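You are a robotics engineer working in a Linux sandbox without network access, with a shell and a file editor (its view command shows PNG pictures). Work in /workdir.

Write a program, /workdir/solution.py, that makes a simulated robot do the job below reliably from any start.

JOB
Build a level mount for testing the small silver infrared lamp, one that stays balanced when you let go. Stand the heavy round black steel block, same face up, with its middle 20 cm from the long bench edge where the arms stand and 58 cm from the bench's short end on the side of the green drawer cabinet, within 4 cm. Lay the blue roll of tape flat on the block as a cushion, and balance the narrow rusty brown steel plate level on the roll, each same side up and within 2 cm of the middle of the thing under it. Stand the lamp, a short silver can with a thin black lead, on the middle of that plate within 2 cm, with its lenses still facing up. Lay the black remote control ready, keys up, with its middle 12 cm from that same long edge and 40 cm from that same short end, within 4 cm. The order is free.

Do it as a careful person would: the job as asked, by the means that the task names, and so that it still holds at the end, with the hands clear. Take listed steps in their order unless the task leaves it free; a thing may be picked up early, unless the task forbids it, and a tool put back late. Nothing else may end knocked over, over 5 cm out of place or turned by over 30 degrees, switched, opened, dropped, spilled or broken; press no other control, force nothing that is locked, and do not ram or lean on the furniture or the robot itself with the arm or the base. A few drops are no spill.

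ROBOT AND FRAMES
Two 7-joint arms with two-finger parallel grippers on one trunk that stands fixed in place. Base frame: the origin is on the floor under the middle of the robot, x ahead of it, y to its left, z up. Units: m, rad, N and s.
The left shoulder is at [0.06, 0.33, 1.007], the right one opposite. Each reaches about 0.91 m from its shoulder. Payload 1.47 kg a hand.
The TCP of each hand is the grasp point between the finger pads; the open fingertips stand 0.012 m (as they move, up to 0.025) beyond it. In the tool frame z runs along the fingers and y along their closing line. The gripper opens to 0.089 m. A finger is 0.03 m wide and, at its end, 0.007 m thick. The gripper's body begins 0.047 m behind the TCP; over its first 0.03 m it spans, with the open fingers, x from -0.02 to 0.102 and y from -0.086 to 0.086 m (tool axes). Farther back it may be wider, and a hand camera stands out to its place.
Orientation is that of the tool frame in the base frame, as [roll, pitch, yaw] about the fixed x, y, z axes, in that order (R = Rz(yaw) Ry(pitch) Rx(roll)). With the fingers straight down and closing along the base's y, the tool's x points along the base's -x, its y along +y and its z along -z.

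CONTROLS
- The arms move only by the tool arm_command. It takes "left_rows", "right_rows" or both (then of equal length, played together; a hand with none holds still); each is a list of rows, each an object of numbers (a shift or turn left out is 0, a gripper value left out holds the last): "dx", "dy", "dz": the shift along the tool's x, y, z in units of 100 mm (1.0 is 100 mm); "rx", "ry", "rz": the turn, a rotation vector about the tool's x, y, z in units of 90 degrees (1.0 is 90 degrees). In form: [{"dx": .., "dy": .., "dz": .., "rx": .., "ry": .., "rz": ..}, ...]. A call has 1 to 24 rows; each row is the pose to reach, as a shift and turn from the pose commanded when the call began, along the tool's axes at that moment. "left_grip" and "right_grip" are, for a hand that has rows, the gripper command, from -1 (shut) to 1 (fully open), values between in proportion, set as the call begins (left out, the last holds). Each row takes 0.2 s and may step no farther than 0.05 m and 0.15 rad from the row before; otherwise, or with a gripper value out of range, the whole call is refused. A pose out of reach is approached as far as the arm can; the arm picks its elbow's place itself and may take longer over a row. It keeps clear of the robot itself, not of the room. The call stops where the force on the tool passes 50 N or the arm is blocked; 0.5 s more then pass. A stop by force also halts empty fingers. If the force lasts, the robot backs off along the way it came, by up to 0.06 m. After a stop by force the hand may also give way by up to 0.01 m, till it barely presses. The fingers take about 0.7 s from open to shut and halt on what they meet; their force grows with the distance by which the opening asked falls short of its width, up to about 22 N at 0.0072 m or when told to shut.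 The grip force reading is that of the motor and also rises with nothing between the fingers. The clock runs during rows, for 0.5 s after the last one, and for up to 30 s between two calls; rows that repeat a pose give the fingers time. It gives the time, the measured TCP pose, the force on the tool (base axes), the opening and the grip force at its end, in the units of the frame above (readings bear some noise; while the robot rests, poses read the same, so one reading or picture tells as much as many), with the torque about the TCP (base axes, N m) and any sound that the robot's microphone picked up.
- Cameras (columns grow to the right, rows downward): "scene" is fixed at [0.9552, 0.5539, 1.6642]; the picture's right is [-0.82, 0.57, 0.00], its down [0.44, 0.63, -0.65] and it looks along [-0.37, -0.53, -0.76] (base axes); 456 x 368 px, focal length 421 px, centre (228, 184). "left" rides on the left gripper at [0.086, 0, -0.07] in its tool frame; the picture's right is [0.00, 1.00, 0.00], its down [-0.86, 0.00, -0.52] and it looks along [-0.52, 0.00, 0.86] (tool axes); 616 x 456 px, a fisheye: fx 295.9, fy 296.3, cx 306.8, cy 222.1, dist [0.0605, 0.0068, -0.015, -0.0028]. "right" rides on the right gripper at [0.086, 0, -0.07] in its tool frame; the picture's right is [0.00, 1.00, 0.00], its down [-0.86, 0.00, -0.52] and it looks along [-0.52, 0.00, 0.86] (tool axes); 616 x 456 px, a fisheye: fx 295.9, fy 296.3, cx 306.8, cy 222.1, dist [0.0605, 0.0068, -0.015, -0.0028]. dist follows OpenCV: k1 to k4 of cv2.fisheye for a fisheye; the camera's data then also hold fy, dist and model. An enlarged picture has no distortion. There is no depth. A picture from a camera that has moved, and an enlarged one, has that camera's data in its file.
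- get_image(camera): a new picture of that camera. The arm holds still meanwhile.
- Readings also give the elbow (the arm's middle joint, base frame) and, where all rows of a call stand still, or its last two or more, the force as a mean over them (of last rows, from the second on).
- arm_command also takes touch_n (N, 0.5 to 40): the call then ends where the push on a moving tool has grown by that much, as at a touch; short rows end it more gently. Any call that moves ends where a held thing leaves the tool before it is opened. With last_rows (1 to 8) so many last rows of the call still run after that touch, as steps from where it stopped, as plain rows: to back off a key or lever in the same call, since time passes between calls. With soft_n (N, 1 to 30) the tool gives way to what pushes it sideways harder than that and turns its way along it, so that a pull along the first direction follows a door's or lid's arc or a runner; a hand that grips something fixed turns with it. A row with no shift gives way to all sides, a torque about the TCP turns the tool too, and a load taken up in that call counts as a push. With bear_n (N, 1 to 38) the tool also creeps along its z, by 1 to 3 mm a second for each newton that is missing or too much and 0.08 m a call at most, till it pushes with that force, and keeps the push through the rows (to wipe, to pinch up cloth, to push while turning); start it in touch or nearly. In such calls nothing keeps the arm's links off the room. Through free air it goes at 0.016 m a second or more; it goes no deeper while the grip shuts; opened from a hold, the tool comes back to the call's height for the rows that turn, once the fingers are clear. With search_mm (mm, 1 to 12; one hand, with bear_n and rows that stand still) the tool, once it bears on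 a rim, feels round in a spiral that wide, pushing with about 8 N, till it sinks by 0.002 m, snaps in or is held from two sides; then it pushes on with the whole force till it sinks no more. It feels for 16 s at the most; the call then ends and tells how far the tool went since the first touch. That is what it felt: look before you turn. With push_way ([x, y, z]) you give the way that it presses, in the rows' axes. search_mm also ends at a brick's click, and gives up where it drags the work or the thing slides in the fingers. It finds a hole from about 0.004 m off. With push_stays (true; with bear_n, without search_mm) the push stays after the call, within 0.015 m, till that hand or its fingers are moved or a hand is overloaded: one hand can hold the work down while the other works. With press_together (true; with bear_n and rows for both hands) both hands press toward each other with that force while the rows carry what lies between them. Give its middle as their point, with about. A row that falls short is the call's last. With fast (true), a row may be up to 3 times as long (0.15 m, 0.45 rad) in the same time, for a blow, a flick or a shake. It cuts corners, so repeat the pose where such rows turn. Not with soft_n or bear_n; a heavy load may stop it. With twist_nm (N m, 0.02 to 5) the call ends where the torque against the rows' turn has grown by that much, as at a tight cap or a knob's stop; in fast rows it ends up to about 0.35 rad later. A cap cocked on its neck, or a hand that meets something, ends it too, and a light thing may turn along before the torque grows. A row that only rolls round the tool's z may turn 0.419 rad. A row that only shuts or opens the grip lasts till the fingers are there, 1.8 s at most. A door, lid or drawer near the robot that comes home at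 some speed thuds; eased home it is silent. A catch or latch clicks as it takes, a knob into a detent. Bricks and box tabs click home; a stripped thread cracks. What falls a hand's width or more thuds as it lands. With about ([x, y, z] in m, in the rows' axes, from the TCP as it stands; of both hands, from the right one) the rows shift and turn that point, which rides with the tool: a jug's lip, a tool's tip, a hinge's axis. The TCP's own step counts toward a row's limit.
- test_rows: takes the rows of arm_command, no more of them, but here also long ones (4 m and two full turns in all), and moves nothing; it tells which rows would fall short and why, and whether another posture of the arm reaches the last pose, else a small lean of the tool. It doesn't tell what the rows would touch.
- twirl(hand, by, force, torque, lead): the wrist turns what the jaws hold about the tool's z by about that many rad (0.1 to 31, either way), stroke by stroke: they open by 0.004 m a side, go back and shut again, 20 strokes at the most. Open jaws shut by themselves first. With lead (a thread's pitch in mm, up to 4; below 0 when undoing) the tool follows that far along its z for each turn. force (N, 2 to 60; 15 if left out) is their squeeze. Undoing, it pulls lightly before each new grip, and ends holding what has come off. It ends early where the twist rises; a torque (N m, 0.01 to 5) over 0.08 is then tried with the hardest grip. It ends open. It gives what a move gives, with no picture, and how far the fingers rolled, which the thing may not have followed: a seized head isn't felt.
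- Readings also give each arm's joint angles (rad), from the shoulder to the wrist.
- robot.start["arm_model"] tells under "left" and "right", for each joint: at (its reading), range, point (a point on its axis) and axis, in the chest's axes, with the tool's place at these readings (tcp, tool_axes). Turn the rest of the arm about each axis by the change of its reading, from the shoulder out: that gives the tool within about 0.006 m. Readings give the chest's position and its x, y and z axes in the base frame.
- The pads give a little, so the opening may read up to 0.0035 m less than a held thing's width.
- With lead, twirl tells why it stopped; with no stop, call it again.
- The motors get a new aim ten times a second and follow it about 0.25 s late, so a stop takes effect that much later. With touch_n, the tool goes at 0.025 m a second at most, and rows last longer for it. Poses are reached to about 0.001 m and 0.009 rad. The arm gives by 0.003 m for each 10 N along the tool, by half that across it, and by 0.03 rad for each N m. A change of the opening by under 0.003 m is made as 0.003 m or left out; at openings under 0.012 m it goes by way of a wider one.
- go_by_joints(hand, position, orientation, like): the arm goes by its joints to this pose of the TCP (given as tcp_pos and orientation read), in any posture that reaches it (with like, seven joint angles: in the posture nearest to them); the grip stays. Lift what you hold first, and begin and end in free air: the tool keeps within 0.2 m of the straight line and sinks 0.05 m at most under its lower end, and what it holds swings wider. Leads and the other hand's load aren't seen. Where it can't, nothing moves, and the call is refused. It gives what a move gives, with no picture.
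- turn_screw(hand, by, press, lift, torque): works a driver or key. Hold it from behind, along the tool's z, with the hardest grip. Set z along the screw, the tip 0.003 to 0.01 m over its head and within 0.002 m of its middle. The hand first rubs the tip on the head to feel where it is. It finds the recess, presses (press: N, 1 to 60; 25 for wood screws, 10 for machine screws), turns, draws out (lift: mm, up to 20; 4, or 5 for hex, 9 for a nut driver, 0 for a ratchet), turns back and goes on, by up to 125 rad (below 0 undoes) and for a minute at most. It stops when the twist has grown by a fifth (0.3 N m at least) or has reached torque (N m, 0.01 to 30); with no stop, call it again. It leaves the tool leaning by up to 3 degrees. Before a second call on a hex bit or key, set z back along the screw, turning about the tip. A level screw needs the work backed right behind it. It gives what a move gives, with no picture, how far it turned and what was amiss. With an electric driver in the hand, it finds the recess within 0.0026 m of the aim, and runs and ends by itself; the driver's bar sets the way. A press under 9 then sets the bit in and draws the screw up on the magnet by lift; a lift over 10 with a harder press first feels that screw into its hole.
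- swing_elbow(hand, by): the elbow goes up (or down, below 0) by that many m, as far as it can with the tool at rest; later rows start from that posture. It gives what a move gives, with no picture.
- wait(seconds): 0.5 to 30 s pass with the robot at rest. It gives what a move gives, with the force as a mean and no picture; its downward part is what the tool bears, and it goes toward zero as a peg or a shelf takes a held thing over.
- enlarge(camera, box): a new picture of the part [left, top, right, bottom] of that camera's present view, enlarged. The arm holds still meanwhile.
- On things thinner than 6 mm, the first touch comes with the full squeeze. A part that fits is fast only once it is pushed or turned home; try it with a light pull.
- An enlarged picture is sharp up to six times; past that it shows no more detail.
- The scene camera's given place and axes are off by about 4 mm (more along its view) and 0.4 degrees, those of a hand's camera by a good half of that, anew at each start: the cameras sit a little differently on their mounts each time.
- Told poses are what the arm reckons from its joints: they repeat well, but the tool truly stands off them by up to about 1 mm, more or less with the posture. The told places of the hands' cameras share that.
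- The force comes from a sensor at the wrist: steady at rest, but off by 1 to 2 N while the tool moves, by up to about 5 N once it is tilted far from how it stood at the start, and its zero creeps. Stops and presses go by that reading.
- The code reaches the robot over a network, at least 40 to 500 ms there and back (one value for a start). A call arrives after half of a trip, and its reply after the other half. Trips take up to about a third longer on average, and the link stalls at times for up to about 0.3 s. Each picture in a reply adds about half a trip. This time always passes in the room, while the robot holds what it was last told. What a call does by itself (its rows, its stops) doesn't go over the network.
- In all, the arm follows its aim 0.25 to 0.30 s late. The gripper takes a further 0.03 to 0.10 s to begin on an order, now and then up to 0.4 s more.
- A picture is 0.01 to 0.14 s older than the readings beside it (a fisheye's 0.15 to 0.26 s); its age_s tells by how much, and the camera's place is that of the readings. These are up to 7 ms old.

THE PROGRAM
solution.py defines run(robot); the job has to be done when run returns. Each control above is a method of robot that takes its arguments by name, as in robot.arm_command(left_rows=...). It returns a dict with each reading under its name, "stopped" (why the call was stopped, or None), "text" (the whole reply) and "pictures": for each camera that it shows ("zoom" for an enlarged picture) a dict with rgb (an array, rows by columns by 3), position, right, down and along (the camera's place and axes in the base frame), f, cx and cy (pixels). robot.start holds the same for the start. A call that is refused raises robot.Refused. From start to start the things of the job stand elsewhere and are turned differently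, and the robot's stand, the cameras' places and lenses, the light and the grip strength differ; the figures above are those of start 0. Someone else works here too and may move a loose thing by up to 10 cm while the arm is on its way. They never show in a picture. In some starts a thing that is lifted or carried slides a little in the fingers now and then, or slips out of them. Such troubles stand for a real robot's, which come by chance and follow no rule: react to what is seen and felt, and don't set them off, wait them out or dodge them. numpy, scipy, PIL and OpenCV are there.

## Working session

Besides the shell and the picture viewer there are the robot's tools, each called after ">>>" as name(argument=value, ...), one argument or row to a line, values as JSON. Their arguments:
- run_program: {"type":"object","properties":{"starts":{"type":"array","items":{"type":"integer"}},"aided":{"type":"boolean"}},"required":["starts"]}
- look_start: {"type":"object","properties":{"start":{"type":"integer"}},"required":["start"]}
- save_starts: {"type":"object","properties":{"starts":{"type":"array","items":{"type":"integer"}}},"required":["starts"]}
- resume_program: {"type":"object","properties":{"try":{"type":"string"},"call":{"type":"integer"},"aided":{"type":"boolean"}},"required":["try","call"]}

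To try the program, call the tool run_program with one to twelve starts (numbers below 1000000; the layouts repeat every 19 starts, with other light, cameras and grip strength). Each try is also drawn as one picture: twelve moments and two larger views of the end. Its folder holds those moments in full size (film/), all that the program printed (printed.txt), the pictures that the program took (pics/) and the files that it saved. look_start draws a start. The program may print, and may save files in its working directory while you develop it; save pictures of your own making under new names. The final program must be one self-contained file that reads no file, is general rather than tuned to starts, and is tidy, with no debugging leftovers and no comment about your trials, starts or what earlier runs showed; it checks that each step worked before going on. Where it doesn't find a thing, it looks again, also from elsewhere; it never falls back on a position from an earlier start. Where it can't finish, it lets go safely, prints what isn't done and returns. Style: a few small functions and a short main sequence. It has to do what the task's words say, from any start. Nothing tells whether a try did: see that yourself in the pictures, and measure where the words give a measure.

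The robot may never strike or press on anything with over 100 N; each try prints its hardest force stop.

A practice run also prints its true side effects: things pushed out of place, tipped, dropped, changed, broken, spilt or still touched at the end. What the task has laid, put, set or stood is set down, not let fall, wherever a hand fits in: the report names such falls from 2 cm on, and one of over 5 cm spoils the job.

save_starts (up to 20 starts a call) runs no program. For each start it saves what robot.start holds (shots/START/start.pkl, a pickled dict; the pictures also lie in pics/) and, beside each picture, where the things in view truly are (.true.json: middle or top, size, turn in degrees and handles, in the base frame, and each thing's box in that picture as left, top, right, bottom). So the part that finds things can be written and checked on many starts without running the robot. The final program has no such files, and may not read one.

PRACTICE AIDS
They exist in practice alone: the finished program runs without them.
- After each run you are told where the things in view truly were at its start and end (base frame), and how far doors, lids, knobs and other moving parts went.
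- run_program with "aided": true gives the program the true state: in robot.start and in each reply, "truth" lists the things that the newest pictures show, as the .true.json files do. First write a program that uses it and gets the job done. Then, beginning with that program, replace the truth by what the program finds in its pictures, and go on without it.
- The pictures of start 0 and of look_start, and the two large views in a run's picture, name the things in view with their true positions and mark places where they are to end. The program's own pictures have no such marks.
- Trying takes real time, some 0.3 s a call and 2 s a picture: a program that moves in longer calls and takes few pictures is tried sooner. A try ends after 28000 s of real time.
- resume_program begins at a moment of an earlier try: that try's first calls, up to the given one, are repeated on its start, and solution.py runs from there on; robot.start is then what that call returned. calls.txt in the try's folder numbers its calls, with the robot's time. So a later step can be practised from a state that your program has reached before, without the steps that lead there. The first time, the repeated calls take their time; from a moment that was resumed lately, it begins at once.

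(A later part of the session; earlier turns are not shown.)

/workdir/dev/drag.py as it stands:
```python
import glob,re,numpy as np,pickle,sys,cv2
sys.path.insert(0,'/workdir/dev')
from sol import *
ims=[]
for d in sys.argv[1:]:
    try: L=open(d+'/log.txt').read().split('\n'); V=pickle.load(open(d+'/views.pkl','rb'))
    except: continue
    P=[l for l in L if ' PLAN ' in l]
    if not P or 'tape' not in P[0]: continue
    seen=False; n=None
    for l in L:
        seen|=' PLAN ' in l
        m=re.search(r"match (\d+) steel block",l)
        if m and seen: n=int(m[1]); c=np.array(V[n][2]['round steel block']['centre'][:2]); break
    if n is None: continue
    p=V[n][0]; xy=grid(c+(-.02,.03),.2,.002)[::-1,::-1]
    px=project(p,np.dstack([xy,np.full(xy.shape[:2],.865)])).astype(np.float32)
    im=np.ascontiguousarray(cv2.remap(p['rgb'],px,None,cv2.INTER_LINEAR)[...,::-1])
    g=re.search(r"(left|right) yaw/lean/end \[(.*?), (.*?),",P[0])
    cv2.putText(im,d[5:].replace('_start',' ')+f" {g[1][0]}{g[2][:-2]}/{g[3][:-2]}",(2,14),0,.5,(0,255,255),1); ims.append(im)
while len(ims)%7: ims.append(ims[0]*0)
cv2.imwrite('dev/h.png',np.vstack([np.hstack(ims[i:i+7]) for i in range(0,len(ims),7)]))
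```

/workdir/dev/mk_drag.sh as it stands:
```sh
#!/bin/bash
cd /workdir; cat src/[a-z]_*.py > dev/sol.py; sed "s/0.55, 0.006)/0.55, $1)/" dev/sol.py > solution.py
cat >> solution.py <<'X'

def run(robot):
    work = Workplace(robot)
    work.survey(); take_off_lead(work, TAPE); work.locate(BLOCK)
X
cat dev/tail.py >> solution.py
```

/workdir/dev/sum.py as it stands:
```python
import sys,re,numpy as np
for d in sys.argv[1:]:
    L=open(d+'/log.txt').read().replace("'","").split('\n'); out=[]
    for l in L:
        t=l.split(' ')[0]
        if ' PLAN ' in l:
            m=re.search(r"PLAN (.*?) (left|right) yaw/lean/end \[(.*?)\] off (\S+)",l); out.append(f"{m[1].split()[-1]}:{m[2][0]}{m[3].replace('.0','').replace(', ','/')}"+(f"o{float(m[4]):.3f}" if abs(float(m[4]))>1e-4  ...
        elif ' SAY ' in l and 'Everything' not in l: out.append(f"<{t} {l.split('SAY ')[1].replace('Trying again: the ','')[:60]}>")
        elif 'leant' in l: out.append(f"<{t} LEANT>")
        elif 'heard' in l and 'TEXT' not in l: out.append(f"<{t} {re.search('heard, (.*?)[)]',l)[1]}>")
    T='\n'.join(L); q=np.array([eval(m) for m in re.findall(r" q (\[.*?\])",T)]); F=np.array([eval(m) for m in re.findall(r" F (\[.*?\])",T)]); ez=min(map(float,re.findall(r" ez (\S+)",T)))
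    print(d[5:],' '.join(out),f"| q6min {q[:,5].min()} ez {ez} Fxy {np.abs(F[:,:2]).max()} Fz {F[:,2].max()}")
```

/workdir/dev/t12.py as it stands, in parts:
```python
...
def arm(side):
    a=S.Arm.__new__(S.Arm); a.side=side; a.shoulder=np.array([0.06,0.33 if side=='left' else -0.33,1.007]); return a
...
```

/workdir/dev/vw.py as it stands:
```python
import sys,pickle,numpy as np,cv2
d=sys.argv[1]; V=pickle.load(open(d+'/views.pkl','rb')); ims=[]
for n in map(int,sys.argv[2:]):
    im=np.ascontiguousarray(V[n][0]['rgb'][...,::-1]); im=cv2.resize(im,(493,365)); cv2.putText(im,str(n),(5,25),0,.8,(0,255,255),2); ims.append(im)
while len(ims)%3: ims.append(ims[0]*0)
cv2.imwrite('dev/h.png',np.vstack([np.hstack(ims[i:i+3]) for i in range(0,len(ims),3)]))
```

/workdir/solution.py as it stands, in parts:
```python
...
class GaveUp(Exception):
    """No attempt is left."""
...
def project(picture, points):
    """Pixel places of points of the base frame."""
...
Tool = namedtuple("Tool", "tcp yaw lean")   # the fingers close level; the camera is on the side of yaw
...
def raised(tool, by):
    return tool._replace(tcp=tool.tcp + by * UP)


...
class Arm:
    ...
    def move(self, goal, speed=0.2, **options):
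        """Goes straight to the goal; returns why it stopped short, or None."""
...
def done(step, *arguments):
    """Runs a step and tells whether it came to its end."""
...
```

>>> run_program(
  starts=[23,42,30,33,4,61],
  aided=true,
)

```text
start 23: the program ran to its end; ended at 77 s after 36 calls; force stops 0; side effects: none; picture: runs/024_start23/film.png
truly, at the start (base frame, m): round steel block middle [0.721, -0.172, 0.88], turned 161.0 degrees; test area top [0.56, -0.13, 0.86], turned -90.0 degrees; insulating tape middle [0.888, -0.07, 0.872], turned -154.0 degrees; rusty steel plate middle [0.525, -0.254, 0.863], turned -90.0 degrees; infrared lamp middle [0.668, 0.227, 0.895], turned -90.0 degrees; remote control middle [0.62, 0.088, 0.866], turned -177.0 degrees; extension jack middle [0.486, 0.093, 0.866], turned 173.0 degrees; camera stand middle [0.498, 0.194, 0.893], turned to -0.0 degrees (shut 0.0, open 70.0); pink power jack middle [0.436, 0.201, 0.866], turned -169.0 degrees; extension plug middle [0.531, 0.065, 0.865], turned -14.0 degrees; camera B2 video jack middle [0.437, 0.215, 0.867], turned 180.0 degrees; black power lead middle [0.464, 0.206, 0.869]; black video lead middle [0.464, 0.212, 0.868]; wing nut middle [0.525, 0.189, 0.873], turned to -0.0 degrees (shut 0.0, open 90.0); black extension lead middle [0.547, 0.138, 0.863]; bullet camera middle [0.539, 0.235, 0.892], turned -104.0 degrees
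truly, at the end (base frame, m): round steel block middle [0.721, -0.172, 0.88], turned 161.0 degrees; test area top [0.56, -0.13, 0.86], turned -90.0 degrees; insulating tape middle [0.621, -0.142, 0.869], turned -143.0 degrees; rusty steel plate middle [0.525, -0.254, 0.863], turned -90.0 degrees; infrared lamp middle [0.668, 0.227, 0.895], turned -90.0 degrees; remote control middle [0.62, 0.088, 0.866], turned -177.0 degrees; black video test lead middle [0.771, -0.157, 0.874]; recorder switch middle [0.715, -0.293, 0.887], turned to -12.0 degrees (shut -12.0, open 12.0); erase button middle [0.743, -0.325, 0.911], slid to -0.0 (shut 0.0, open 0.002); snapshot button middle [0.779, -0.325, 0.911], slid to -0.0 (shut 0.0, open 0.002); record button middle [0.815, -0.325, 0.911], slid to -0.0 (shut 0.0, open 0.002); test recorder middle [0.805, -0.365, 0.962], turned 180.0 degrees; yellow test plug middle [0.9, -0.32, 0.938], turned -90.0 degrees; red power key middle [0.633, 0.041, 0.873], slid to -0.0 (shut 0.0, open 0.001); all channels key middle [0.612, 0.04, 0.873], slid to -0.0 (shut 0.0, open 0.001); channel one key middle [0.632, 0.053, 0.873], slid to -0.0 (shut 0.0, open 0.001)
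truly, parts that move: camera stand turns from 0 (shut) to 70 (open) degrees: -0 at the start, -0 to 4.6 on the way, 4.6 at the end; wing nut turns from 0 (shut) to 90 (open) degrees: -0 at the start, -0 to -0 on the way, -0 at the end; recorder switch turns from -12 (shut) to 12 (open) degrees: -12 at the start, -12 to -12 on the way, -12 at the end; erase button slides from 0 (shut) to 2 (open) mm: -0 at the start, -0 to -0 on the way, -0 at the end; snapshot button slides from 0 (shut) to 2 (open) mm: -0 at the start, -0 to -0 on the way, -0 at the end; blue down key slides from 0 (shut) to 1 (open) mm: -0 at the start, -0 to -0 on the way, -0 at the end; wing nut turns from 0 (shut) to 90 (open) degrees: -0 at the start, -0 to -0 on the way, -0 at the end; blue right key slides from 0 (shut) to 1 (open) mm: -0 at the start, -0 to -0 on the way, -0 at the end
tilts [7, 0, 0, 0, 0]

start 42: the program ran to its end; ended at 79 s after 38 calls; force stops 0; side effects: none; picture: runs/024_start42/film.png
truly, at the start (base frame, m): round steel block middle [0.721, -0.172, 0.88], turned 161.0 degrees; test area top [0.56, -0.13, 0.86], turned -90.0 degrees; insulating tape middle [0.888, -0.07, 0.872], turned -154.0 degrees; rusty steel plate middle [0.525, -0.254, 0.863], turned -90.0 degrees; infrared lamp middle [0.668, 0.227, 0.895], turned -90.0 degrees; remote control middle [0.62, 0.088, 0.866], turned -177.0 degrees; camera stand middle [0.498, 0.194, 0.893], turned to -0.0 degrees (shut 0.0, open 70.0); pink power jack middle [0.436, 0.201, 0.866], turned -169.0 degrees; extension jack middle [0.486, 0.094, 0.866], turned 173.0 degrees; camera B2 video jack middle [0.437, 0.216, 0.867], turned -180.0 degrees; wing nut middle [0.525, 0.19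, 0.873], turned to -0.0 degrees (shut 0.0, open 90.0); extension plug middle [0.531, 0.065, 0.865], turned -14.0 degrees; bullet camera middle [0.539, 0.235, 0.892], turned -104.0 degrees; black extension lead middle [0.547, 0.138, 0.863]; wing nut middle [0.546, 0.312, 0.91], turned to 0.0 degrees (shut 0.0, open 90.0); camera stand middle [0.516, 0.319, 0.891], turned to 4.6 degrees (shut 0.0, open 70.0)
truly, at the end (base frame, m): round steel block middle [0.721, -0.172, 0.88], turned 161.0 degrees; test area top [0.56, -0.13, 0.86], turned -90.0 degrees; insulating tape middle [0.621, -0.143, 0.869], turned -143.0 degrees; rusty steel plate middle [0.525, -0.254, 0.863], turned -90.0 degrees; infrared lamp middle [0.668, 0.227, 0.895], turned -90.0 degrees; remote control middle [0.62, 0.088, 0.866], turned -177.0 degrees; black video test lead middle [0.765, -0.151, 0.885]; recorder switch middle [0.715, -0.293, 0.887], turned to -12.0 degrees (shut -12.0, open 12.0); erase button middle [0.743, -0.325, 0.911], slid to -0.0 (shut 0.0, open 0.002); snapshot button middle [0.779, -0.325, 0.911], slid to -0.0 (shut 0.0, open 0.002); record button middle [0.815, -0.325, 0.911], slid to -0.0 (shut 0.0, open 0.002); test recorder middle [0.805, -0.365, 0.962], turned 180.0 degrees; yellow test plug middle [0.9, -0.32, 0.938], turned -90.0 degrees; red power key middle [0.633, 0.041, 0.873], slid to -0.0 (shut 0.0, open 0.001); all channels key middle [0.612, 0.04, 0.873], slid to -0.0 (shut 0.0, open 0.001); channel two key middle [0.622, 0.052, 0.873], slid to -0.0 (shut 0.0, open 0.001)
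truly, parts that move: camera stand turns from 0 (shut) to 70 (open) degrees: -0 at the start, -0 to -0 on the way, -0 at the end; wing nut turns from 0 (shut) to 90 (open) degrees: -0 at the start, -0 to -0 on the way, -0 at the end; wing nut turns from 0 (shut) to 90 (open) degrees: 0 at the start, 0 to 0 on the way, 0 at the end; camera stand turns from 0 (shut) to 70 (open) degrees: 4.6 at the start, 4.6 to 4.6 on the way, 4.6 at the end; recorder switch turns from -12 (shut) to 12 (open) degrees: -12 at the start, -12 to -12 on the way, -12 at the end; erase button slides from 0 (shut) to 2 (open) mm: -0 at the start, -0 to -0 on the way, -0 at the end; snapshot button slides from 0 (shut) to 2 (open) mm: -0 at the start, -0 to -0 on the way, -0 at the end; camera stand turns from 0 (shut) to 70 (open) degrees: -0 at the start, -0 to 4.6 on the way, 4.6 at the end
tilts [7, 0, 0, 0, 0]

start 30: the program ran to its end; ended at 67 s after 33 calls; force stops 0; side effects: none; picture: runs/024_start30/film.png
truly, at the start (base frame, m): round steel block middle [0.83, -0.165, 0.877], turned -24.0 degrees; test area top [0.56, -0.13, 0.86], turned -90.0 degrees; insulating tape middle [0.714, -0.144, 0.873], turned -114.0 degrees; rusty steel plate middle [0.474, -0.133, 0.863], turned -90.0 degrees; infrared lamp middle [0.668, 0.227, 0.895], turned -90.0 degrees; remote control middle [0.747, 0.162, 0.866], turned -90.0 degrees; camera stand middle [0.498, 0.194, 0.893], turned to -0.0 degrees (shut 0.0, open 70.0); pink power jack middle [0.436, 0.201, 0.866], turned -169.0 degrees; camera B2 video jack middle [0.437, 0.216, 0.867], turned -180.0 degrees; black power lead middle [0.464, 0.206, 0.869]; extension jack middle [0.486, 0.094, 0.866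], turned 173.0 degrees; wing nut middle [0.525, 0.19, 0.873], turned to -0.0 degrees (shut 0.0, open 90.0); bullet camera middle [0.539, 0.235, 0.892], turned -104.0 degrees; extension plug middle [0.531, 0.065, 0.865], turned -14.0 degrees; black extension lead middle [0.547, 0.138, 0.863]; wing nut middle [0.546, 0.312, 0.91], turned to 0.0 degrees (shut 0.0, open 90.0)
truly, at the end (base frame, m): round steel block middle [0.83, -0.165, 0.877], turned -24.0 degrees; test area top [0.56, -0.13, 0.86], turned -90.0 degrees; insulating tape middle [0.622, -0.141, 0.869], turned -124.0 degrees; rusty steel plate middle [0.474, -0.133, 0.863], turned -90.0 degrees; infrared lamp middle [0.668, 0.227, 0.895], turned -90.0 degrees; remote control middle [0.747, 0.162, 0.866], turned -90.0 degrees; black video test lead middle [0.799, -0.147, 0.874]; snapshot button middle [0.779, -0.325, 0.911], slid to -0.0 (shut 0.0, open 0.002); record button middle [0.815, -0.325, 0.911], slid to -0.0 (shut 0.0, open 0.002); erase button middle [0.743, -0.325, 0.911], slid to -0.0 (shut 0.0, open 0.002); recorder switch middle [0.715, -0.293, 0.887], turned to -12.0 degrees (shut -12.0, open 12.0); yellow test plug middle [0.9, -0.32, 0.938], turned -90.0 degrees; test recorder middle [0.805, -0.365, 0.962], turned 180.0 degrees; supply switch middle [1.031, -0.266, 0.908], turned to -12.0 degrees (shut -12.0, open 12.0); plug-in adapter middle [0.753, 0.081, 0.879], turned -90.0 degrees; thin black lead middle [0.809, 0.087, 0.881]
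truly, parts that move: camera stand turns from 0 (shut) to 70 (open) degrees: -0 at the start, -0 to -0 on the way, -0 at the end; wing nut turns from 0 (shut) to 90 (open) degrees: -0 at the start, -0 to -0 on the way, -0 at the end; wing nut turns from 0 (shut) to 90 (open) degrees: 0 at the start, 0 to 0 on the way, 0 at the end; recorder switch turns from -12 (shut) to 12 (open) degrees: -12 at the start, -12 to -12 on the way, -12 at the end; erase button slides from 0 (shut) to 2 (open) mm: -0 at the start, -0 to -0 on the way, -0 at the end; snapshot button slides from 0 (shut) to 2 (open) mm: -0 at the start, -0 to -0 on the way, -0 at the end; lamp bracket turns from 0 (shut) to 80 (open) degrees: 0 at the start, 0 to 0 on the way, 0 at the end; record button slides from 0 (shut) to 2 (open) mm: -0 at the start, -0 to -0 on the way, -0 at the end
tilts [0, 0, 0, 0, 0]

start 33: the program ran to its end; ended at 62 s after 32 calls; force stops 0; side effects: none; picture: runs/024_start33/film.png
truly, at the start (base frame, m): round steel block middle [0.842, -0.134, 0.88], turned -64.0 degrees; test area top [0.56, -0.08, 0.86], turned -90.0 degrees; insulating tape middle [0.7, -0.088, 0.874], turned 161.0 degrees; rusty steel plate middle [0.478, -0.187, 0.863], turned -90.0 degrees; infrared lamp middle [0.668, 0.277, 0.895], turned -90.0 degrees; remote control middle [0.747, 0.212, 0.866], turned -90.0 degrees; camera stand middle [0.498, 0.244, 0.893], turned to -0.0 degrees (shut 0.0, open 70.0); extension jack middle [0.486, 0.143, 0.866], turned 173.0 degrees; pink power jack middle [0.436, 0.251, 0.866], turned -169.0 degrees; camera B2 video jack middle [0.437, 0.265, 0.867], turned 180.0 degrees; black power lead middle [0.464, 0.256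, 0.869]; black video lead middle [0.464, 0.262, 0.868]; extension plug middle [0.531, 0.115, 0.865], turned -14.0 degrees; wing nut middle [0.525, 0.239, 0.873], turned to -0.0 degrees (shut 0.0, open 90.0); black extension lead middle [0.547, 0.188, 0.863]; bullet camera middle [0.539, 0.285, 0.892], turned -104.0 degrees
truly, at the end (base frame, m): round steel block middle [0.842, -0.134, 0.88], turned -64.0 degrees; test area top [0.56, -0.08, 0.86], turned -90.0 degrees; insulating tape middle [0.657, -0.085, 0.873], turned 141.0 degrees; rusty steel plate middle [0.478, -0.187, 0.863], turned -90.0 degrees; infrared lamp middle [0.668, 0.277, 0.895], turned -90.0 degrees; remote control middle [0.747, 0.212, 0.866], turned -90.0 degrees; black video test lead middle [0.806, -0.093, 0.875]; record button middle [0.815, -0.275, 0.911], slid to -0.0 (shut 0.0, open 0.002); yellow test plug middle [0.9, -0.27, 0.938], turned -90.0 degrees; snapshot button middle [0.779, -0.275, 0.911], slid to -0.0 (shut 0.0, open 0.002); erase button middle [0.743, -0.275, 0.911], slid to -0.0 (shut 0.0, open 0.002); recorder switch middle [0.715, -0.243, 0.887], turned to -12.0 degrees (shut -12.0, open 12.0); test recorder middle [0.805, -0.315, 0.962], turned 180.0 degrees; supply switch middle [1.031, -0.216, 0.908], turned to -12.0 degrees (shut -12.0, open 12.0); black power test lead middle [1.071, -0.082, 0.883]; red test plug middle [1.095, -0.245, 0.963], turned -90.0 degrees
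truly, parts that move: camera stand turns from 0 (shut) to 70 (open) degrees: -0 at the start, -0 to 4.6 on the way, 4.6 at the end; wing nut turns from 0 (shut) to 90 (open) degrees: -0 at the start, -0 to -0 on the way, 0 at the end; recorder switch turns from -12 (shut) to 12 (open) degrees: -12 at the start, -12 to -12 on the way, -12 at the end; erase button slides from 0 (shut) to 2 (open) mm: -0 at the start, -0 to -0 on the way, -0 at the end; snapshot button slides from 0 (shut) to 2 (open) mm: -0 at the start, -0 to -0 on the way, -0 at the end; record button slides from 0 (shut) to 2 (open) mm: -0 at the start, -0 to -0 on the way, -0 at the end; wing nut turns from 0 (shut) to 90 (open) degrees: -0 at the start, -0 to -0 on the way, -0 at the end; wing nut turns from 0 (shut) to 90 (open) degrees: 0 at the start, 0 to 0 on the way, 0 at the end
tilts [7, 6, 0, 0, 0]

start 4: the program ran to its end; ended at 83 s after 36 calls; force stops 0; side effects: none; picture: runs/024_start4/film.png
truly, at the start (base frame, m): round steel block middle [0.721, -0.172, 0.88], turned 161.0 degrees; test area top [0.56, -0.13, 0.86], turned -90.0 degrees; insulating tape middle [0.888, -0.07, 0.872], turned -154.0 degrees; rusty steel plate middle [0.525, -0.254, 0.863], turned -90.0 degrees; infrared lamp middle [0.668, 0.227, 0.895], turned -90.0 degrees; remote control middle [0.62, 0.088, 0.866], turned -177.0 degrees; camera stand middle [0.498, 0.194, 0.893], turned to -0.0 degrees (shut 0.0, open 70.0); pink power jack middle [0.436, 0.201, 0.866], turned -169.0 degrees; extension jack middle [0.486, 0.093, 0.866], turned 173.0 degrees; camera B2 video jack middle [0.437, 0.215, 0.867], turned 180.0 degrees; black power lead middle [0.464, 0.206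, 0.869]; black video lead middle [0.464, 0.212, 0.868]; coupler's grey jack middle [0.563, -0.4, 0.867], turned 90.0 degrees; wing nut middle [0.525, 0.189, 0.873], turned to -0.0 degrees (shut 0.0, open 90.0); marker pen middle [0.478, -0.46, 0.869], turned -87.0 degrees; extension plug middle [0.531, 0.065, 0.865], turned -14.0 degrees
truly, at the end (base frame, m): round steel block middle [0.721, -0.172, 0.88], turned 161.0 degrees; test area top [0.56, -0.13, 0.86], turned -90.0 degrees; insulating tape middle [0.619, -0.141, 0.869], turned -144.0 degrees; rusty steel plate middle [0.525, -0.254, 0.863], turned -90.0 degrees; infrared lamp middle [0.668, 0.227, 0.895], turned -90.0 degrees; remote control middle [0.62, 0.088, 0.866], turned -177.0 degrees; black video test lead middle [0.777, -0.149, 0.879]; recorder switch middle [0.715, -0.293, 0.887], turned to -12.0 degrees (shut -12.0, open 12.0); erase button middle [0.743, -0.325, 0.911], slid to -0.0 (shut 0.0, open 0.002); snapshot button middle [0.779, -0.325, 0.911], slid to -0.0 (shut 0.0, open 0.002); record button middle [0.815, -0.325, 0.911], slid to -0.0 (shut 0.0, open 0.002); test recorder middle [0.805, -0.365, 0.962], turned 180.0 degrees; yellow test plug middle [0.9, -0.32, 0.938], turned -90.0 degrees; red power key middle [0.633, 0.041, 0.873], slid to -0.0 (shut 0.0, open 0.001); all channels key middle [0.612, 0.04, 0.873], slid to -0.0 (shut 0.0, open 0.001); channel one key middle [0.632, 0.053, 0.873], slid to -0.0 (shut 0.0, open 0.001)
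truly, parts that move: camera stand turns from 0 (shut) to 70 (open) degrees: -0 at the start, -0 to 4.6 on the way, 4.6 at the end; wing nut turns from 0 (shut) to 90 (open) degrees: -0 at the start, -0 to -0 on the way, -0 at the end; recorder switch turns from -12 (shut) to 12 (open) degrees: -12 at the start, -12 to -12 on the way, -12 at the end; erase button slides from 0 (shut) to 2 (open) mm: -0 at the start, -0 to -0 on the way, -0 at the end; snapshot button slides from 0 (shut) to 2 (open) mm: -0 at the start, -0 to -0 on the way, -0 at the end; blue down key slides from 0 (shut) to 1 (open) mm: -0 at the start, -0 to -0 on the way, -0 at the end; wing nut turns from 0 (shut) to 90 (open) degrees: -0 at the start, -0 to -0 on the way, -0 at the end; blue right key slides from 0 (shut) to 1 (open) mm: -0 at the start, -0 to -0 on the way, -0 at the end
tilts [7, 0, 0, 0, 0]

start 61: the program ran to its end; ended at 78 s after 37 calls; force stops 0; side effects: none; picture: runs/024_start61/film.png
truly, at the start (base frame, m): round steel block middle [0.721, -0.172, 0.88], turned 161.0 degrees; test area top [0.56, -0.13, 0.86], turned -90.0 degrees; insulating tape middle [0.888, -0.07, 0.872], turned -154.0 degrees; rusty steel plate middle [0.525, -0.254, 0.863], turned -90.0 degrees; infrared lamp middle [0.668, 0.227, 0.895], turned -90.0 degrees; remote control middle [0.62, 0.088, 0.866], turned -177.0 degrees; camera stand middle [0.498, 0.194, 0.893], turned to -0.0 degrees (shut 0.0, open 70.0); extension jack middle [0.486, 0.093, 0.866], turned 173.0 degrees; pink power jack middle [0.436, 0.201, 0.866], turned -169.0 degrees; camera B2 video jack middle [0.437, 0.215, 0.867], turned 180.0 degrees; black power lead middle [0.464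, 0.206, 0.869]; black video lead middle [0.464, 0.212, 0.868]; wing nut middle [0.525, 0.189, 0.873], turned to -0.0 degrees (shut 0.0, open 90.0); extension plug middle [0.531, 0.065, 0.865], turned -14.0 degrees; bullet camera middle [0.539, 0.235, 0.892], turned -104.0 degrees; black extension lead middle [0.547, 0.138, 0.863]
truly, at the end (base frame, m): round steel block middle [0.721, -0.172, 0.88], turned 161.0 degrees; test area top [0.56, -0.13, 0.86], turned -90.0 degrees; insulating tape middle [0.617, -0.138, 0.869], turned -143.0 degrees; rusty steel plate middle [0.525, -0.254, 0.863], turned -90.0 degrees; infrared lamp middle [0.668, 0.227, 0.895], turned -90.0 degrees; remote control middle [0.62, 0.088, 0.866], turned -177.0 degrees; black video test lead middle [0.772, -0.157, 0.876]; recorder switch middle [0.715, -0.293, 0.887], turned to -12.0 degrees (shut -12.0, open 12.0); erase button middle [0.743, -0.325, 0.911], slid to -0.0 (shut 0.0, open 0.002); snapshot button middle [0.779, -0.325, 0.911], slid to -0.0 (shut 0.0, open 0.002); record button middle [0.815, -0.325, 0.911], slid to -0.0 (shut 0.0, open 0.002); test recorder middle [0.805, -0.365, 0.962], turned 180.0 degrees; yellow test plug middle [0.9, -0.32, 0.938], turned -90.0 degrees; red power key middle [0.633, 0.041, 0.873], slid to -0.0 (shut 0.0, open 0.001); all channels key middle [0.612, 0.04, 0.873], slid to -0.0 (shut 0.0, open 0.001); channel one key middle [0.632, 0.053, 0.873], slid to -0.0 (shut 0.0, open 0.001)
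truly, parts that move: camera stand turns from 0 (shut) to 70 (open) degrees: -0 at the start, -0 to 4.6 on the way, 4.6 at the end; wing nut turns from 0 (shut) to 90 (open) degrees: -0 at the start, -0 to -0 on the way, -0 at the end; recorder switch turns from -12 (shut) to 12 (open) degrees: -12 at the start, -12 to -12 on the way, -12 at the end; erase button slides from 0 (shut) to 2 (open) mm: -0 at the start, -0 to -0 on the way, -0 at the end; snapshot button slides from 0 (shut) to 2 (open) mm: -0 at the start, -0 to -0 on the way, -0 at the end; wing nut turns from 0 (shut) to 90 (open) degrees: -0 at the start, -0 to -0 on the way, -0 at the end; wing nut turns from 0 (shut) to 90 (open) degrees: 0 at the start, 0 to 0 on the way, 0 at the end; blue down key slides from 0 (shut) to 1 (open) mm: -0 at the start, -0 to -0 on the way, -0 at the end
tilts [7, 0, 0, 0, 0]
```

```bash
cd /workdir && python3 dev/drag.py runs/024*; python3 dev/sum.py runs/024*; cp dev/h.png dev/h2.png; python3 dev/vw.py runs/024_start23 11 ; python3 - <<'E'
import pickle,cv2,numpy as np
ims=[]
for d in ('024_start23','024_start42','024_start4'):
    V=pickle.load(open(f'/workdir/runs/{d}/views.pkl','rb')); ims.append(cv2.resize(V[11][0]['rgb'][150:456,110:510,::-1],(469,359)))
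a=cv2.imread('/workdir/dev/h2.png'); cv2.imwrite('/workdir/dev/h.png',np.vstack([a,np.hstack(ims)]))
E
```

```text
024_start23 tape:r-0/55/10 | q6min -0.6 ez 1.09 Fxy 1.1 Fz 1.0
024_start30 tape:r40/10/30 | q6min 0.5 ez 1.21 Fxy 0.9 Fz 0.4
024_start33 tape:r20/20/20 | q6min 0.5 ez 1.2 Fxy 0.7 Fz 2.6
024_start4 tape:r-0/50/10 | q6min -0.5 ez 1.08 Fxy 0.9 Fz 2.1
024_start42 tape:r0/50/10 | q6min -0.5 ez 1.07 Fxy 0.6 Fz 1.3
024_start61 tape:r-0/50/10 | q6min -0.5 ez 1.08 Fxy 1.1 Fz 0.5
```

View /workdir/dev/h.png

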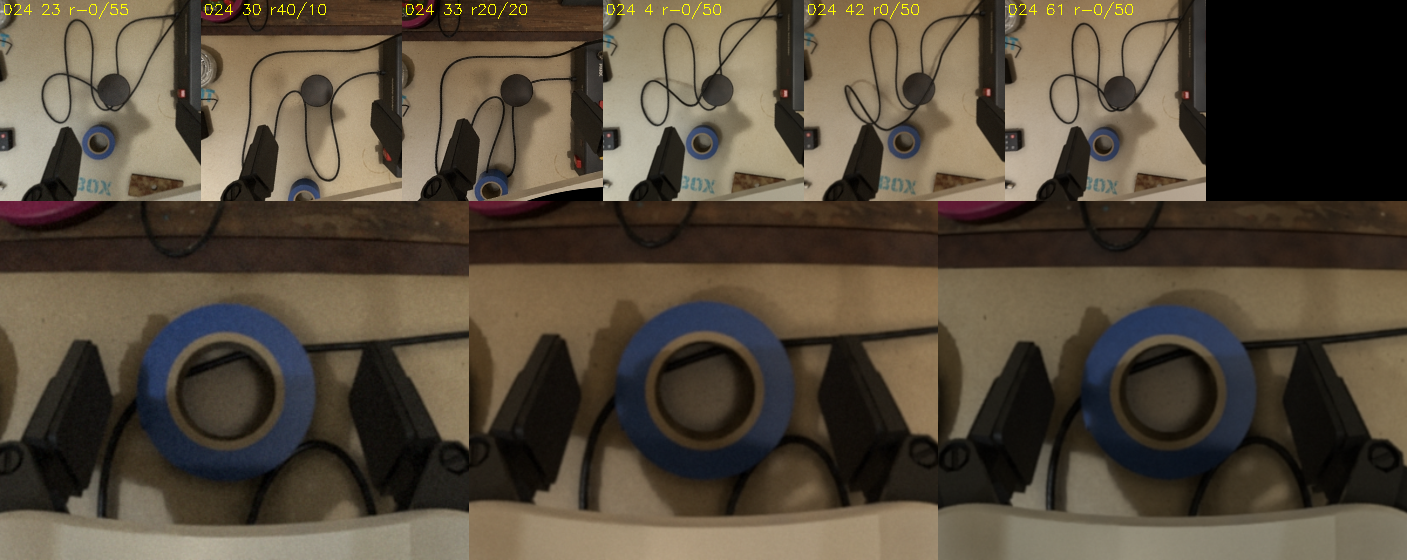

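```bash
cd /workdir && dev/mk_drag.sh 0.006 && cat >> solution.py <<'E'
_c=carry; _n=[0]
def _shot(arm):
    r=arm.robot; a=r.get_image(camera=arm.side)['pictures'][arm.side]['rgb'][150:456,110:510]
    u,v=project(r.start['pictures']['scene'],arm.tcp)
    b=r.enlarge(camera='scene',box=[int(u-45),int(v-35),int(u+45),min(368,int(v+35))])['pictures']['zoom']['rgb']
    cv2.imwrite(f'm{_n[0]}.png',np.vstack([cv2.resize(a,(360,275)),cv2.resize(b,(360,275))])[...,::-1]); _n[0]+=1
def carry(thing,arm,goal,speed=0.1):
    _shot(arm)
    if _n[0]==2:
        t=arm.tool
        for sh in (.12,.35): _c(thing,arm,Tool(*(a+sh*(b-a) for a,b in zip(t,goal))),speed); _shot(arm)
    _c(thing,arm,goal,speed)
E
```

```text
(no output)
```

>>> run_program(
  starts=[61,33],
  aided=true,
)

```text
start 61: the program ran to its end; ended at 78 s after 45 calls; force stops 0; side effects: none; picture: runs/025_start61/film.png
truly, at the start (base frame, m): round steel block middle [0.721, -0.172, 0.88], turned 161.0 degrees; test area top [0.56, -0.13, 0.86], turned -90.0 degrees; insulating tape middle [0.888, -0.07, 0.872], turned -154.0 degrees; rusty steel plate middle [0.525, -0.254, 0.863], turned -90.0 degrees; infrared lamp middle [0.668, 0.227, 0.895], turned -90.0 degrees; remote control middle [0.62, 0.088, 0.866], turned -177.0 degrees; camera stand middle [0.498, 0.194, 0.893], turned to -0.0 degrees (shut 0.0, open 70.0); extension jack middle [0.486, 0.093, 0.866], turned 173.0 degrees; pink power jack middle [0.436, 0.201, 0.866], turned -169.0 degrees; camera B2 video jack middle [0.437, 0.215, 0.867], turned 180.0 degrees; black power lead middle [0.464, 0.206, 0.869]; black video lead middle [0.464, 0.212, 0.868]; wing nut middle [0.525, 0.189, 0.873], turned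 to -0.0 degrees (shut 0.0, open 90.0); extension plug middle [0.531, 0.065, 0.865], turned -14.0 degrees; bullet camera middle [0.539, 0.235, 0.892], turned -104.0 degrees; black extension lead middle [0.547, 0.138, 0.863]
truly, at the end (base frame, m): round steel block middle [0.721, -0.172, 0.88], turned 161.0 degrees; test area top [0.56, -0.13, 0.86], turned -90.0 degrees; insulating tape middle [0.617, -0.138, 0.869], turned -145.0 degrees; rusty steel plate middle [0.525, -0.254, 0.863], turned -90.0 degrees; infrared lamp middle [0.668, 0.227, 0.895], turned -90.0 degrees; remote control middle [0.62, 0.088, 0.866], turned -177.0 degrees; recorder switch middle [0.715, -0.293, 0.887], turned to -12.0 degrees (shut -12.0, open 12.0); erase button middle [0.743, -0.325, 0.911], slid to -0.0 (shut 0.0, open 0.002); black video test lead middle [0.797, -0.144, 0.874]; snapshot button middle [0.779, -0.325, 0.911], slid to -0.0 (shut 0.0, open 0.002); record button middle [0.815, -0.325, 0.911], slid to -0.0 (shut 0.0, open 0.002); test recorder middle [0.805, -0.365, 0.962], turned 180.0 degrees; yellow test plug middle [0.9, -0.32, 0.938], turned -90.0 degrees; coupler's grey jack middle [0.563, -0.4, 0.867], turned 90.0 degrees; channel four key middle [0.632, 0.063, 0.873], slid to -0.0 (shut 0.0, open 0.001); channel five key middle [0.621, 0.062, 0.873], slid to -0.0 (shut 0.0, open 0.001)
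truly, parts that move: camera stand turns from 0 (shut) to 70 (open) degrees: -0 at the start, -0 to 4.6 on the way, 4.6 at the end; wing nut turns from 0 (shut) to 90 (open) degrees: -0 at the start, -0 to -0 on the way, -0 at the end; recorder switch turns from -12 (shut) to 12 (open) degrees: -12 at the start, -12 to -12 on the way, -12 at the end; erase button slides from 0 (shut) to 2 (open) mm: -0 at the start, -0 to -0 on the way, -0 at the end; snapshot button slides from 0 (shut) to 2 (open) mm: -0 at the start, -0 to -0 on the way, -0 at the end; wing nut turns from 0 (shut) to 90 (open) degrees: -0 at the start, -0 to -0 on the way, -0 at the end; wing nut turns from 0 (shut) to 90 (open) degrees: 0 at the start, 0 to 0 on the way, 0 at the end; blue down key slides from 0 (shut) to 1 (open) mm: -0 at the start, -0 to -0 on the way, -0 at the end
tilts [7, 0, 0, 0, 0]

start 33: the program ran to its end; ended at 66 s after 43 calls; force stops 0; side effects: none; picture: runs/025_start33/film.png
truly, at the start (base frame, m): round steel block middle [0.842, -0.134, 0.88], turned -64.0 degrees; test area top [0.56, -0.08, 0.86], turned -90.0 degrees; insulating tape middle [0.7, -0.088, 0.874], turned 161.0 degrees; rusty steel plate middle [0.478, -0.187, 0.863], turned -90.0 degrees; infrared lamp middle [0.668, 0.277, 0.895], turned -90.0 degrees; remote control middle [0.747, 0.212, 0.866], turned -90.0 degrees; camera stand middle [0.498, 0.244, 0.893], turned to -0.0 degrees (shut 0.0, open 70.0); extension jack middle [0.486, 0.143, 0.866], turned 173.0 degrees; pink power jack middle [0.436, 0.251, 0.866], turned -169.0 degrees; camera B2 video jack middle [0.437, 0.265, 0.867], turned 180.0 degrees; black power lead middle [0.464, 0.256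, 0.869]; black video lead middle [0.464, 0.262, 0.868]; extension plug middle [0.531, 0.115, 0.865], turned -14.0 degrees; wing nut middle [0.525, 0.239, 0.873], turned to -0.0 degrees (shut 0.0, open 90.0); black extension lead middle [0.547, 0.188, 0.863]; bullet camera middle [0.539, 0.285, 0.892], turned -104.0 degrees
truly, at the end (base frame, m): round steel block middle [0.842, -0.134, 0.88], turned -64.0 degrees; test area top [0.56, -0.08, 0.86], turned -90.0 degrees; insulating tape middle [0.661, -0.093, 0.873], turned 136.0 degrees; rusty steel plate middle [0.478, -0.187, 0.863], turned -90.0 degrees; infrared lamp middle [0.668, 0.277, 0.895], turned -90.0 degrees; remote control middle [0.747, 0.212, 0.866], turned -90.0 degrees; black video test lead middle [0.807, -0.097, 0.875]; record button middle [0.815, -0.275, 0.911], slid to -0.0 (shut 0.0, open 0.002); yellow test plug middle [0.9, -0.27, 0.938], turned -90.0 degrees; snapshot button middle [0.779, -0.275, 0.911], slid to -0.0 (shut 0.0, open 0.002); erase button middle [0.743, -0.275, 0.911], slid to -0.0 (shut 0.0, open 0.002); recorder switch middle [0.715, -0.243, 0.887], turned to -12.0 degrees (shut -12.0, open 12.0); test recorder middle [0.805, -0.315, 0.962], turned 180.0 degrees; supply switch middle [1.031, -0.216, 0.908], turned to -12.0 degrees (shut -12.0, open 12.0); black power test lead middle [1.071, -0.082, 0.883]; red test plug middle [1.095, -0.245, 0.963], turned -90.0 degrees
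truly, parts that move: camera stand turns from 0 (shut) to 70 (open) degrees: -0 at the start, -0 to 4.6 on the way, 4.6 at the end; wing nut turns from 0 (shut) to 90 (open) degrees: -0 at the start, -0 to -0 on the way, 0 at the end; recorder switch turns from -12 (shut) to 12 (open) degrees: -12 at the start, -12 to -12 on the way, -12 at the end; erase button slides from 0 (shut) to 2 (open) mm: -0 at the start, -0 to -0 on the way, -0 at the end; snapshot button slides from 0 (shut) to 2 (open) mm: -0 at the start, -0 to -0 on the way, -0 at the end; record button slides from 0 (shut) to 2 (open) mm: -0 at the start, -0 to -0 on the way, -0 at the end; wing nut turns from 0 (shut) to 90 (open) degrees: -0 at the start, -0 to -0 on the way, -0 at the end; wing nut turns from 0 (shut) to 90 (open) degrees: 0 at the start, 0 to 0 on the way, 0 at the end
tilts [7, 6, 0, 0, 0]
```

```bash
cd /workdir && python3 - <<'E'
import cv2,glob,numpy as np
cv2.imwrite('dev/h.png',np.vstack([np.hstack([cv2.imread(f) for f in sorted(glob.glob(f'runs/025_start{s}/m?.png'))[:4]]) for s in (61,33)]))
E
python3 dev/sum.py runs/025*
```

```text
025_start33 tape:r70/25/30 | q6min 0.4 ez 1.2 Fxy 1.1 Fz 2.0
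025_start61 tape:r0/55/10 | q6min -0.6 ez 1.08 Fxy 0.7 Fz 0.4
```

View /workdir/dev/h.png

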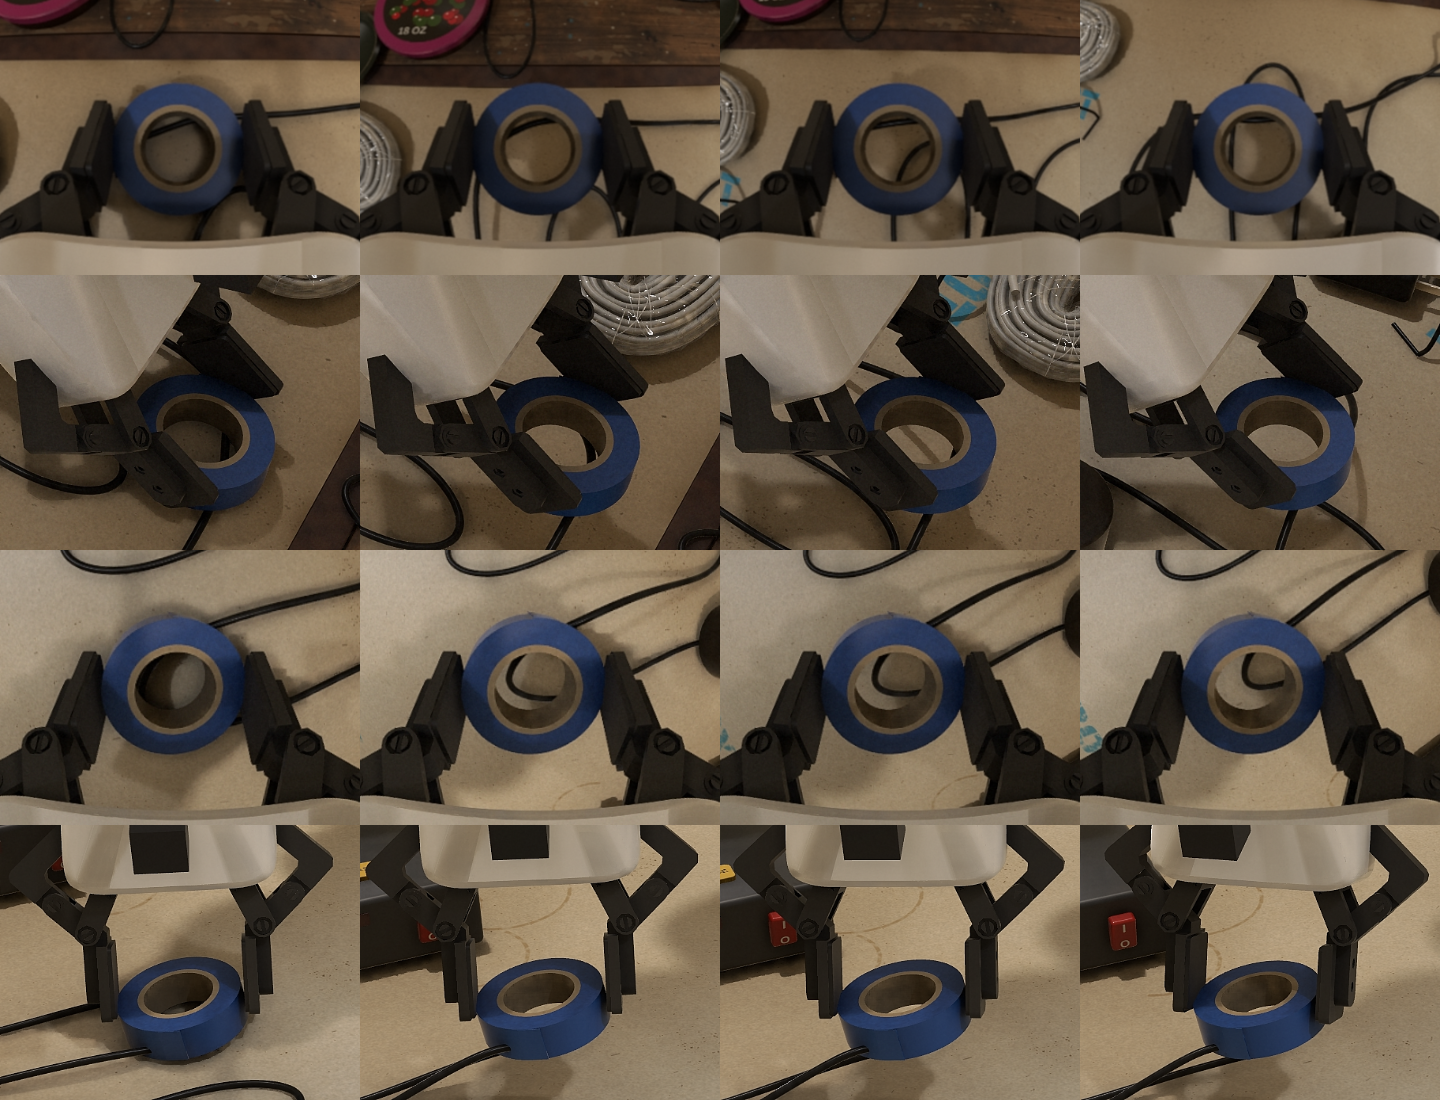

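```bash
cd /workdir && dev/mk_drag.sh 0.006 && cat >> solution.py <<'E'
_c=carry; _n=[0]
def _shot(arm):
    r=arm.robot
    u,v=project(r.start['pictures']['scene'],arm.tcp-(0,0,.02))
    b=r.enlarge(camera='scene',box=[int(u-55),int(v-45),int(u+55),min(368,int(v+45))])['pictures']['zoom']['rgb']
    cv2.imwrite(f'm{_n[0]}.png',cv2.resize(b,(250,205))[...,::-1]); _n[0]+=1
def carry(thing,arm,goal,speed=0.1):
    _c(thing,arm,goal,speed); _shot(arm); t=arm.tool
    arm.robot.wait(seconds=10); _shot(arm)
    arm.move(raised(t,.03),.06); arm.robot.wait(seconds=5); _shot(arm)
    arm.move(raised(t,.06),.06); arm.robot.wait(seconds=5); _shot(arm)
    arm.move(raised(t,.10),.06); arm.robot.wait(seconds=5); _shot(arm)
    arm.move(t,.06); _shot(arm)
    raise GaveUp('x')
_r2=run
def run(robot): done(_r2,robot)
E
```

```text
(no output)
```

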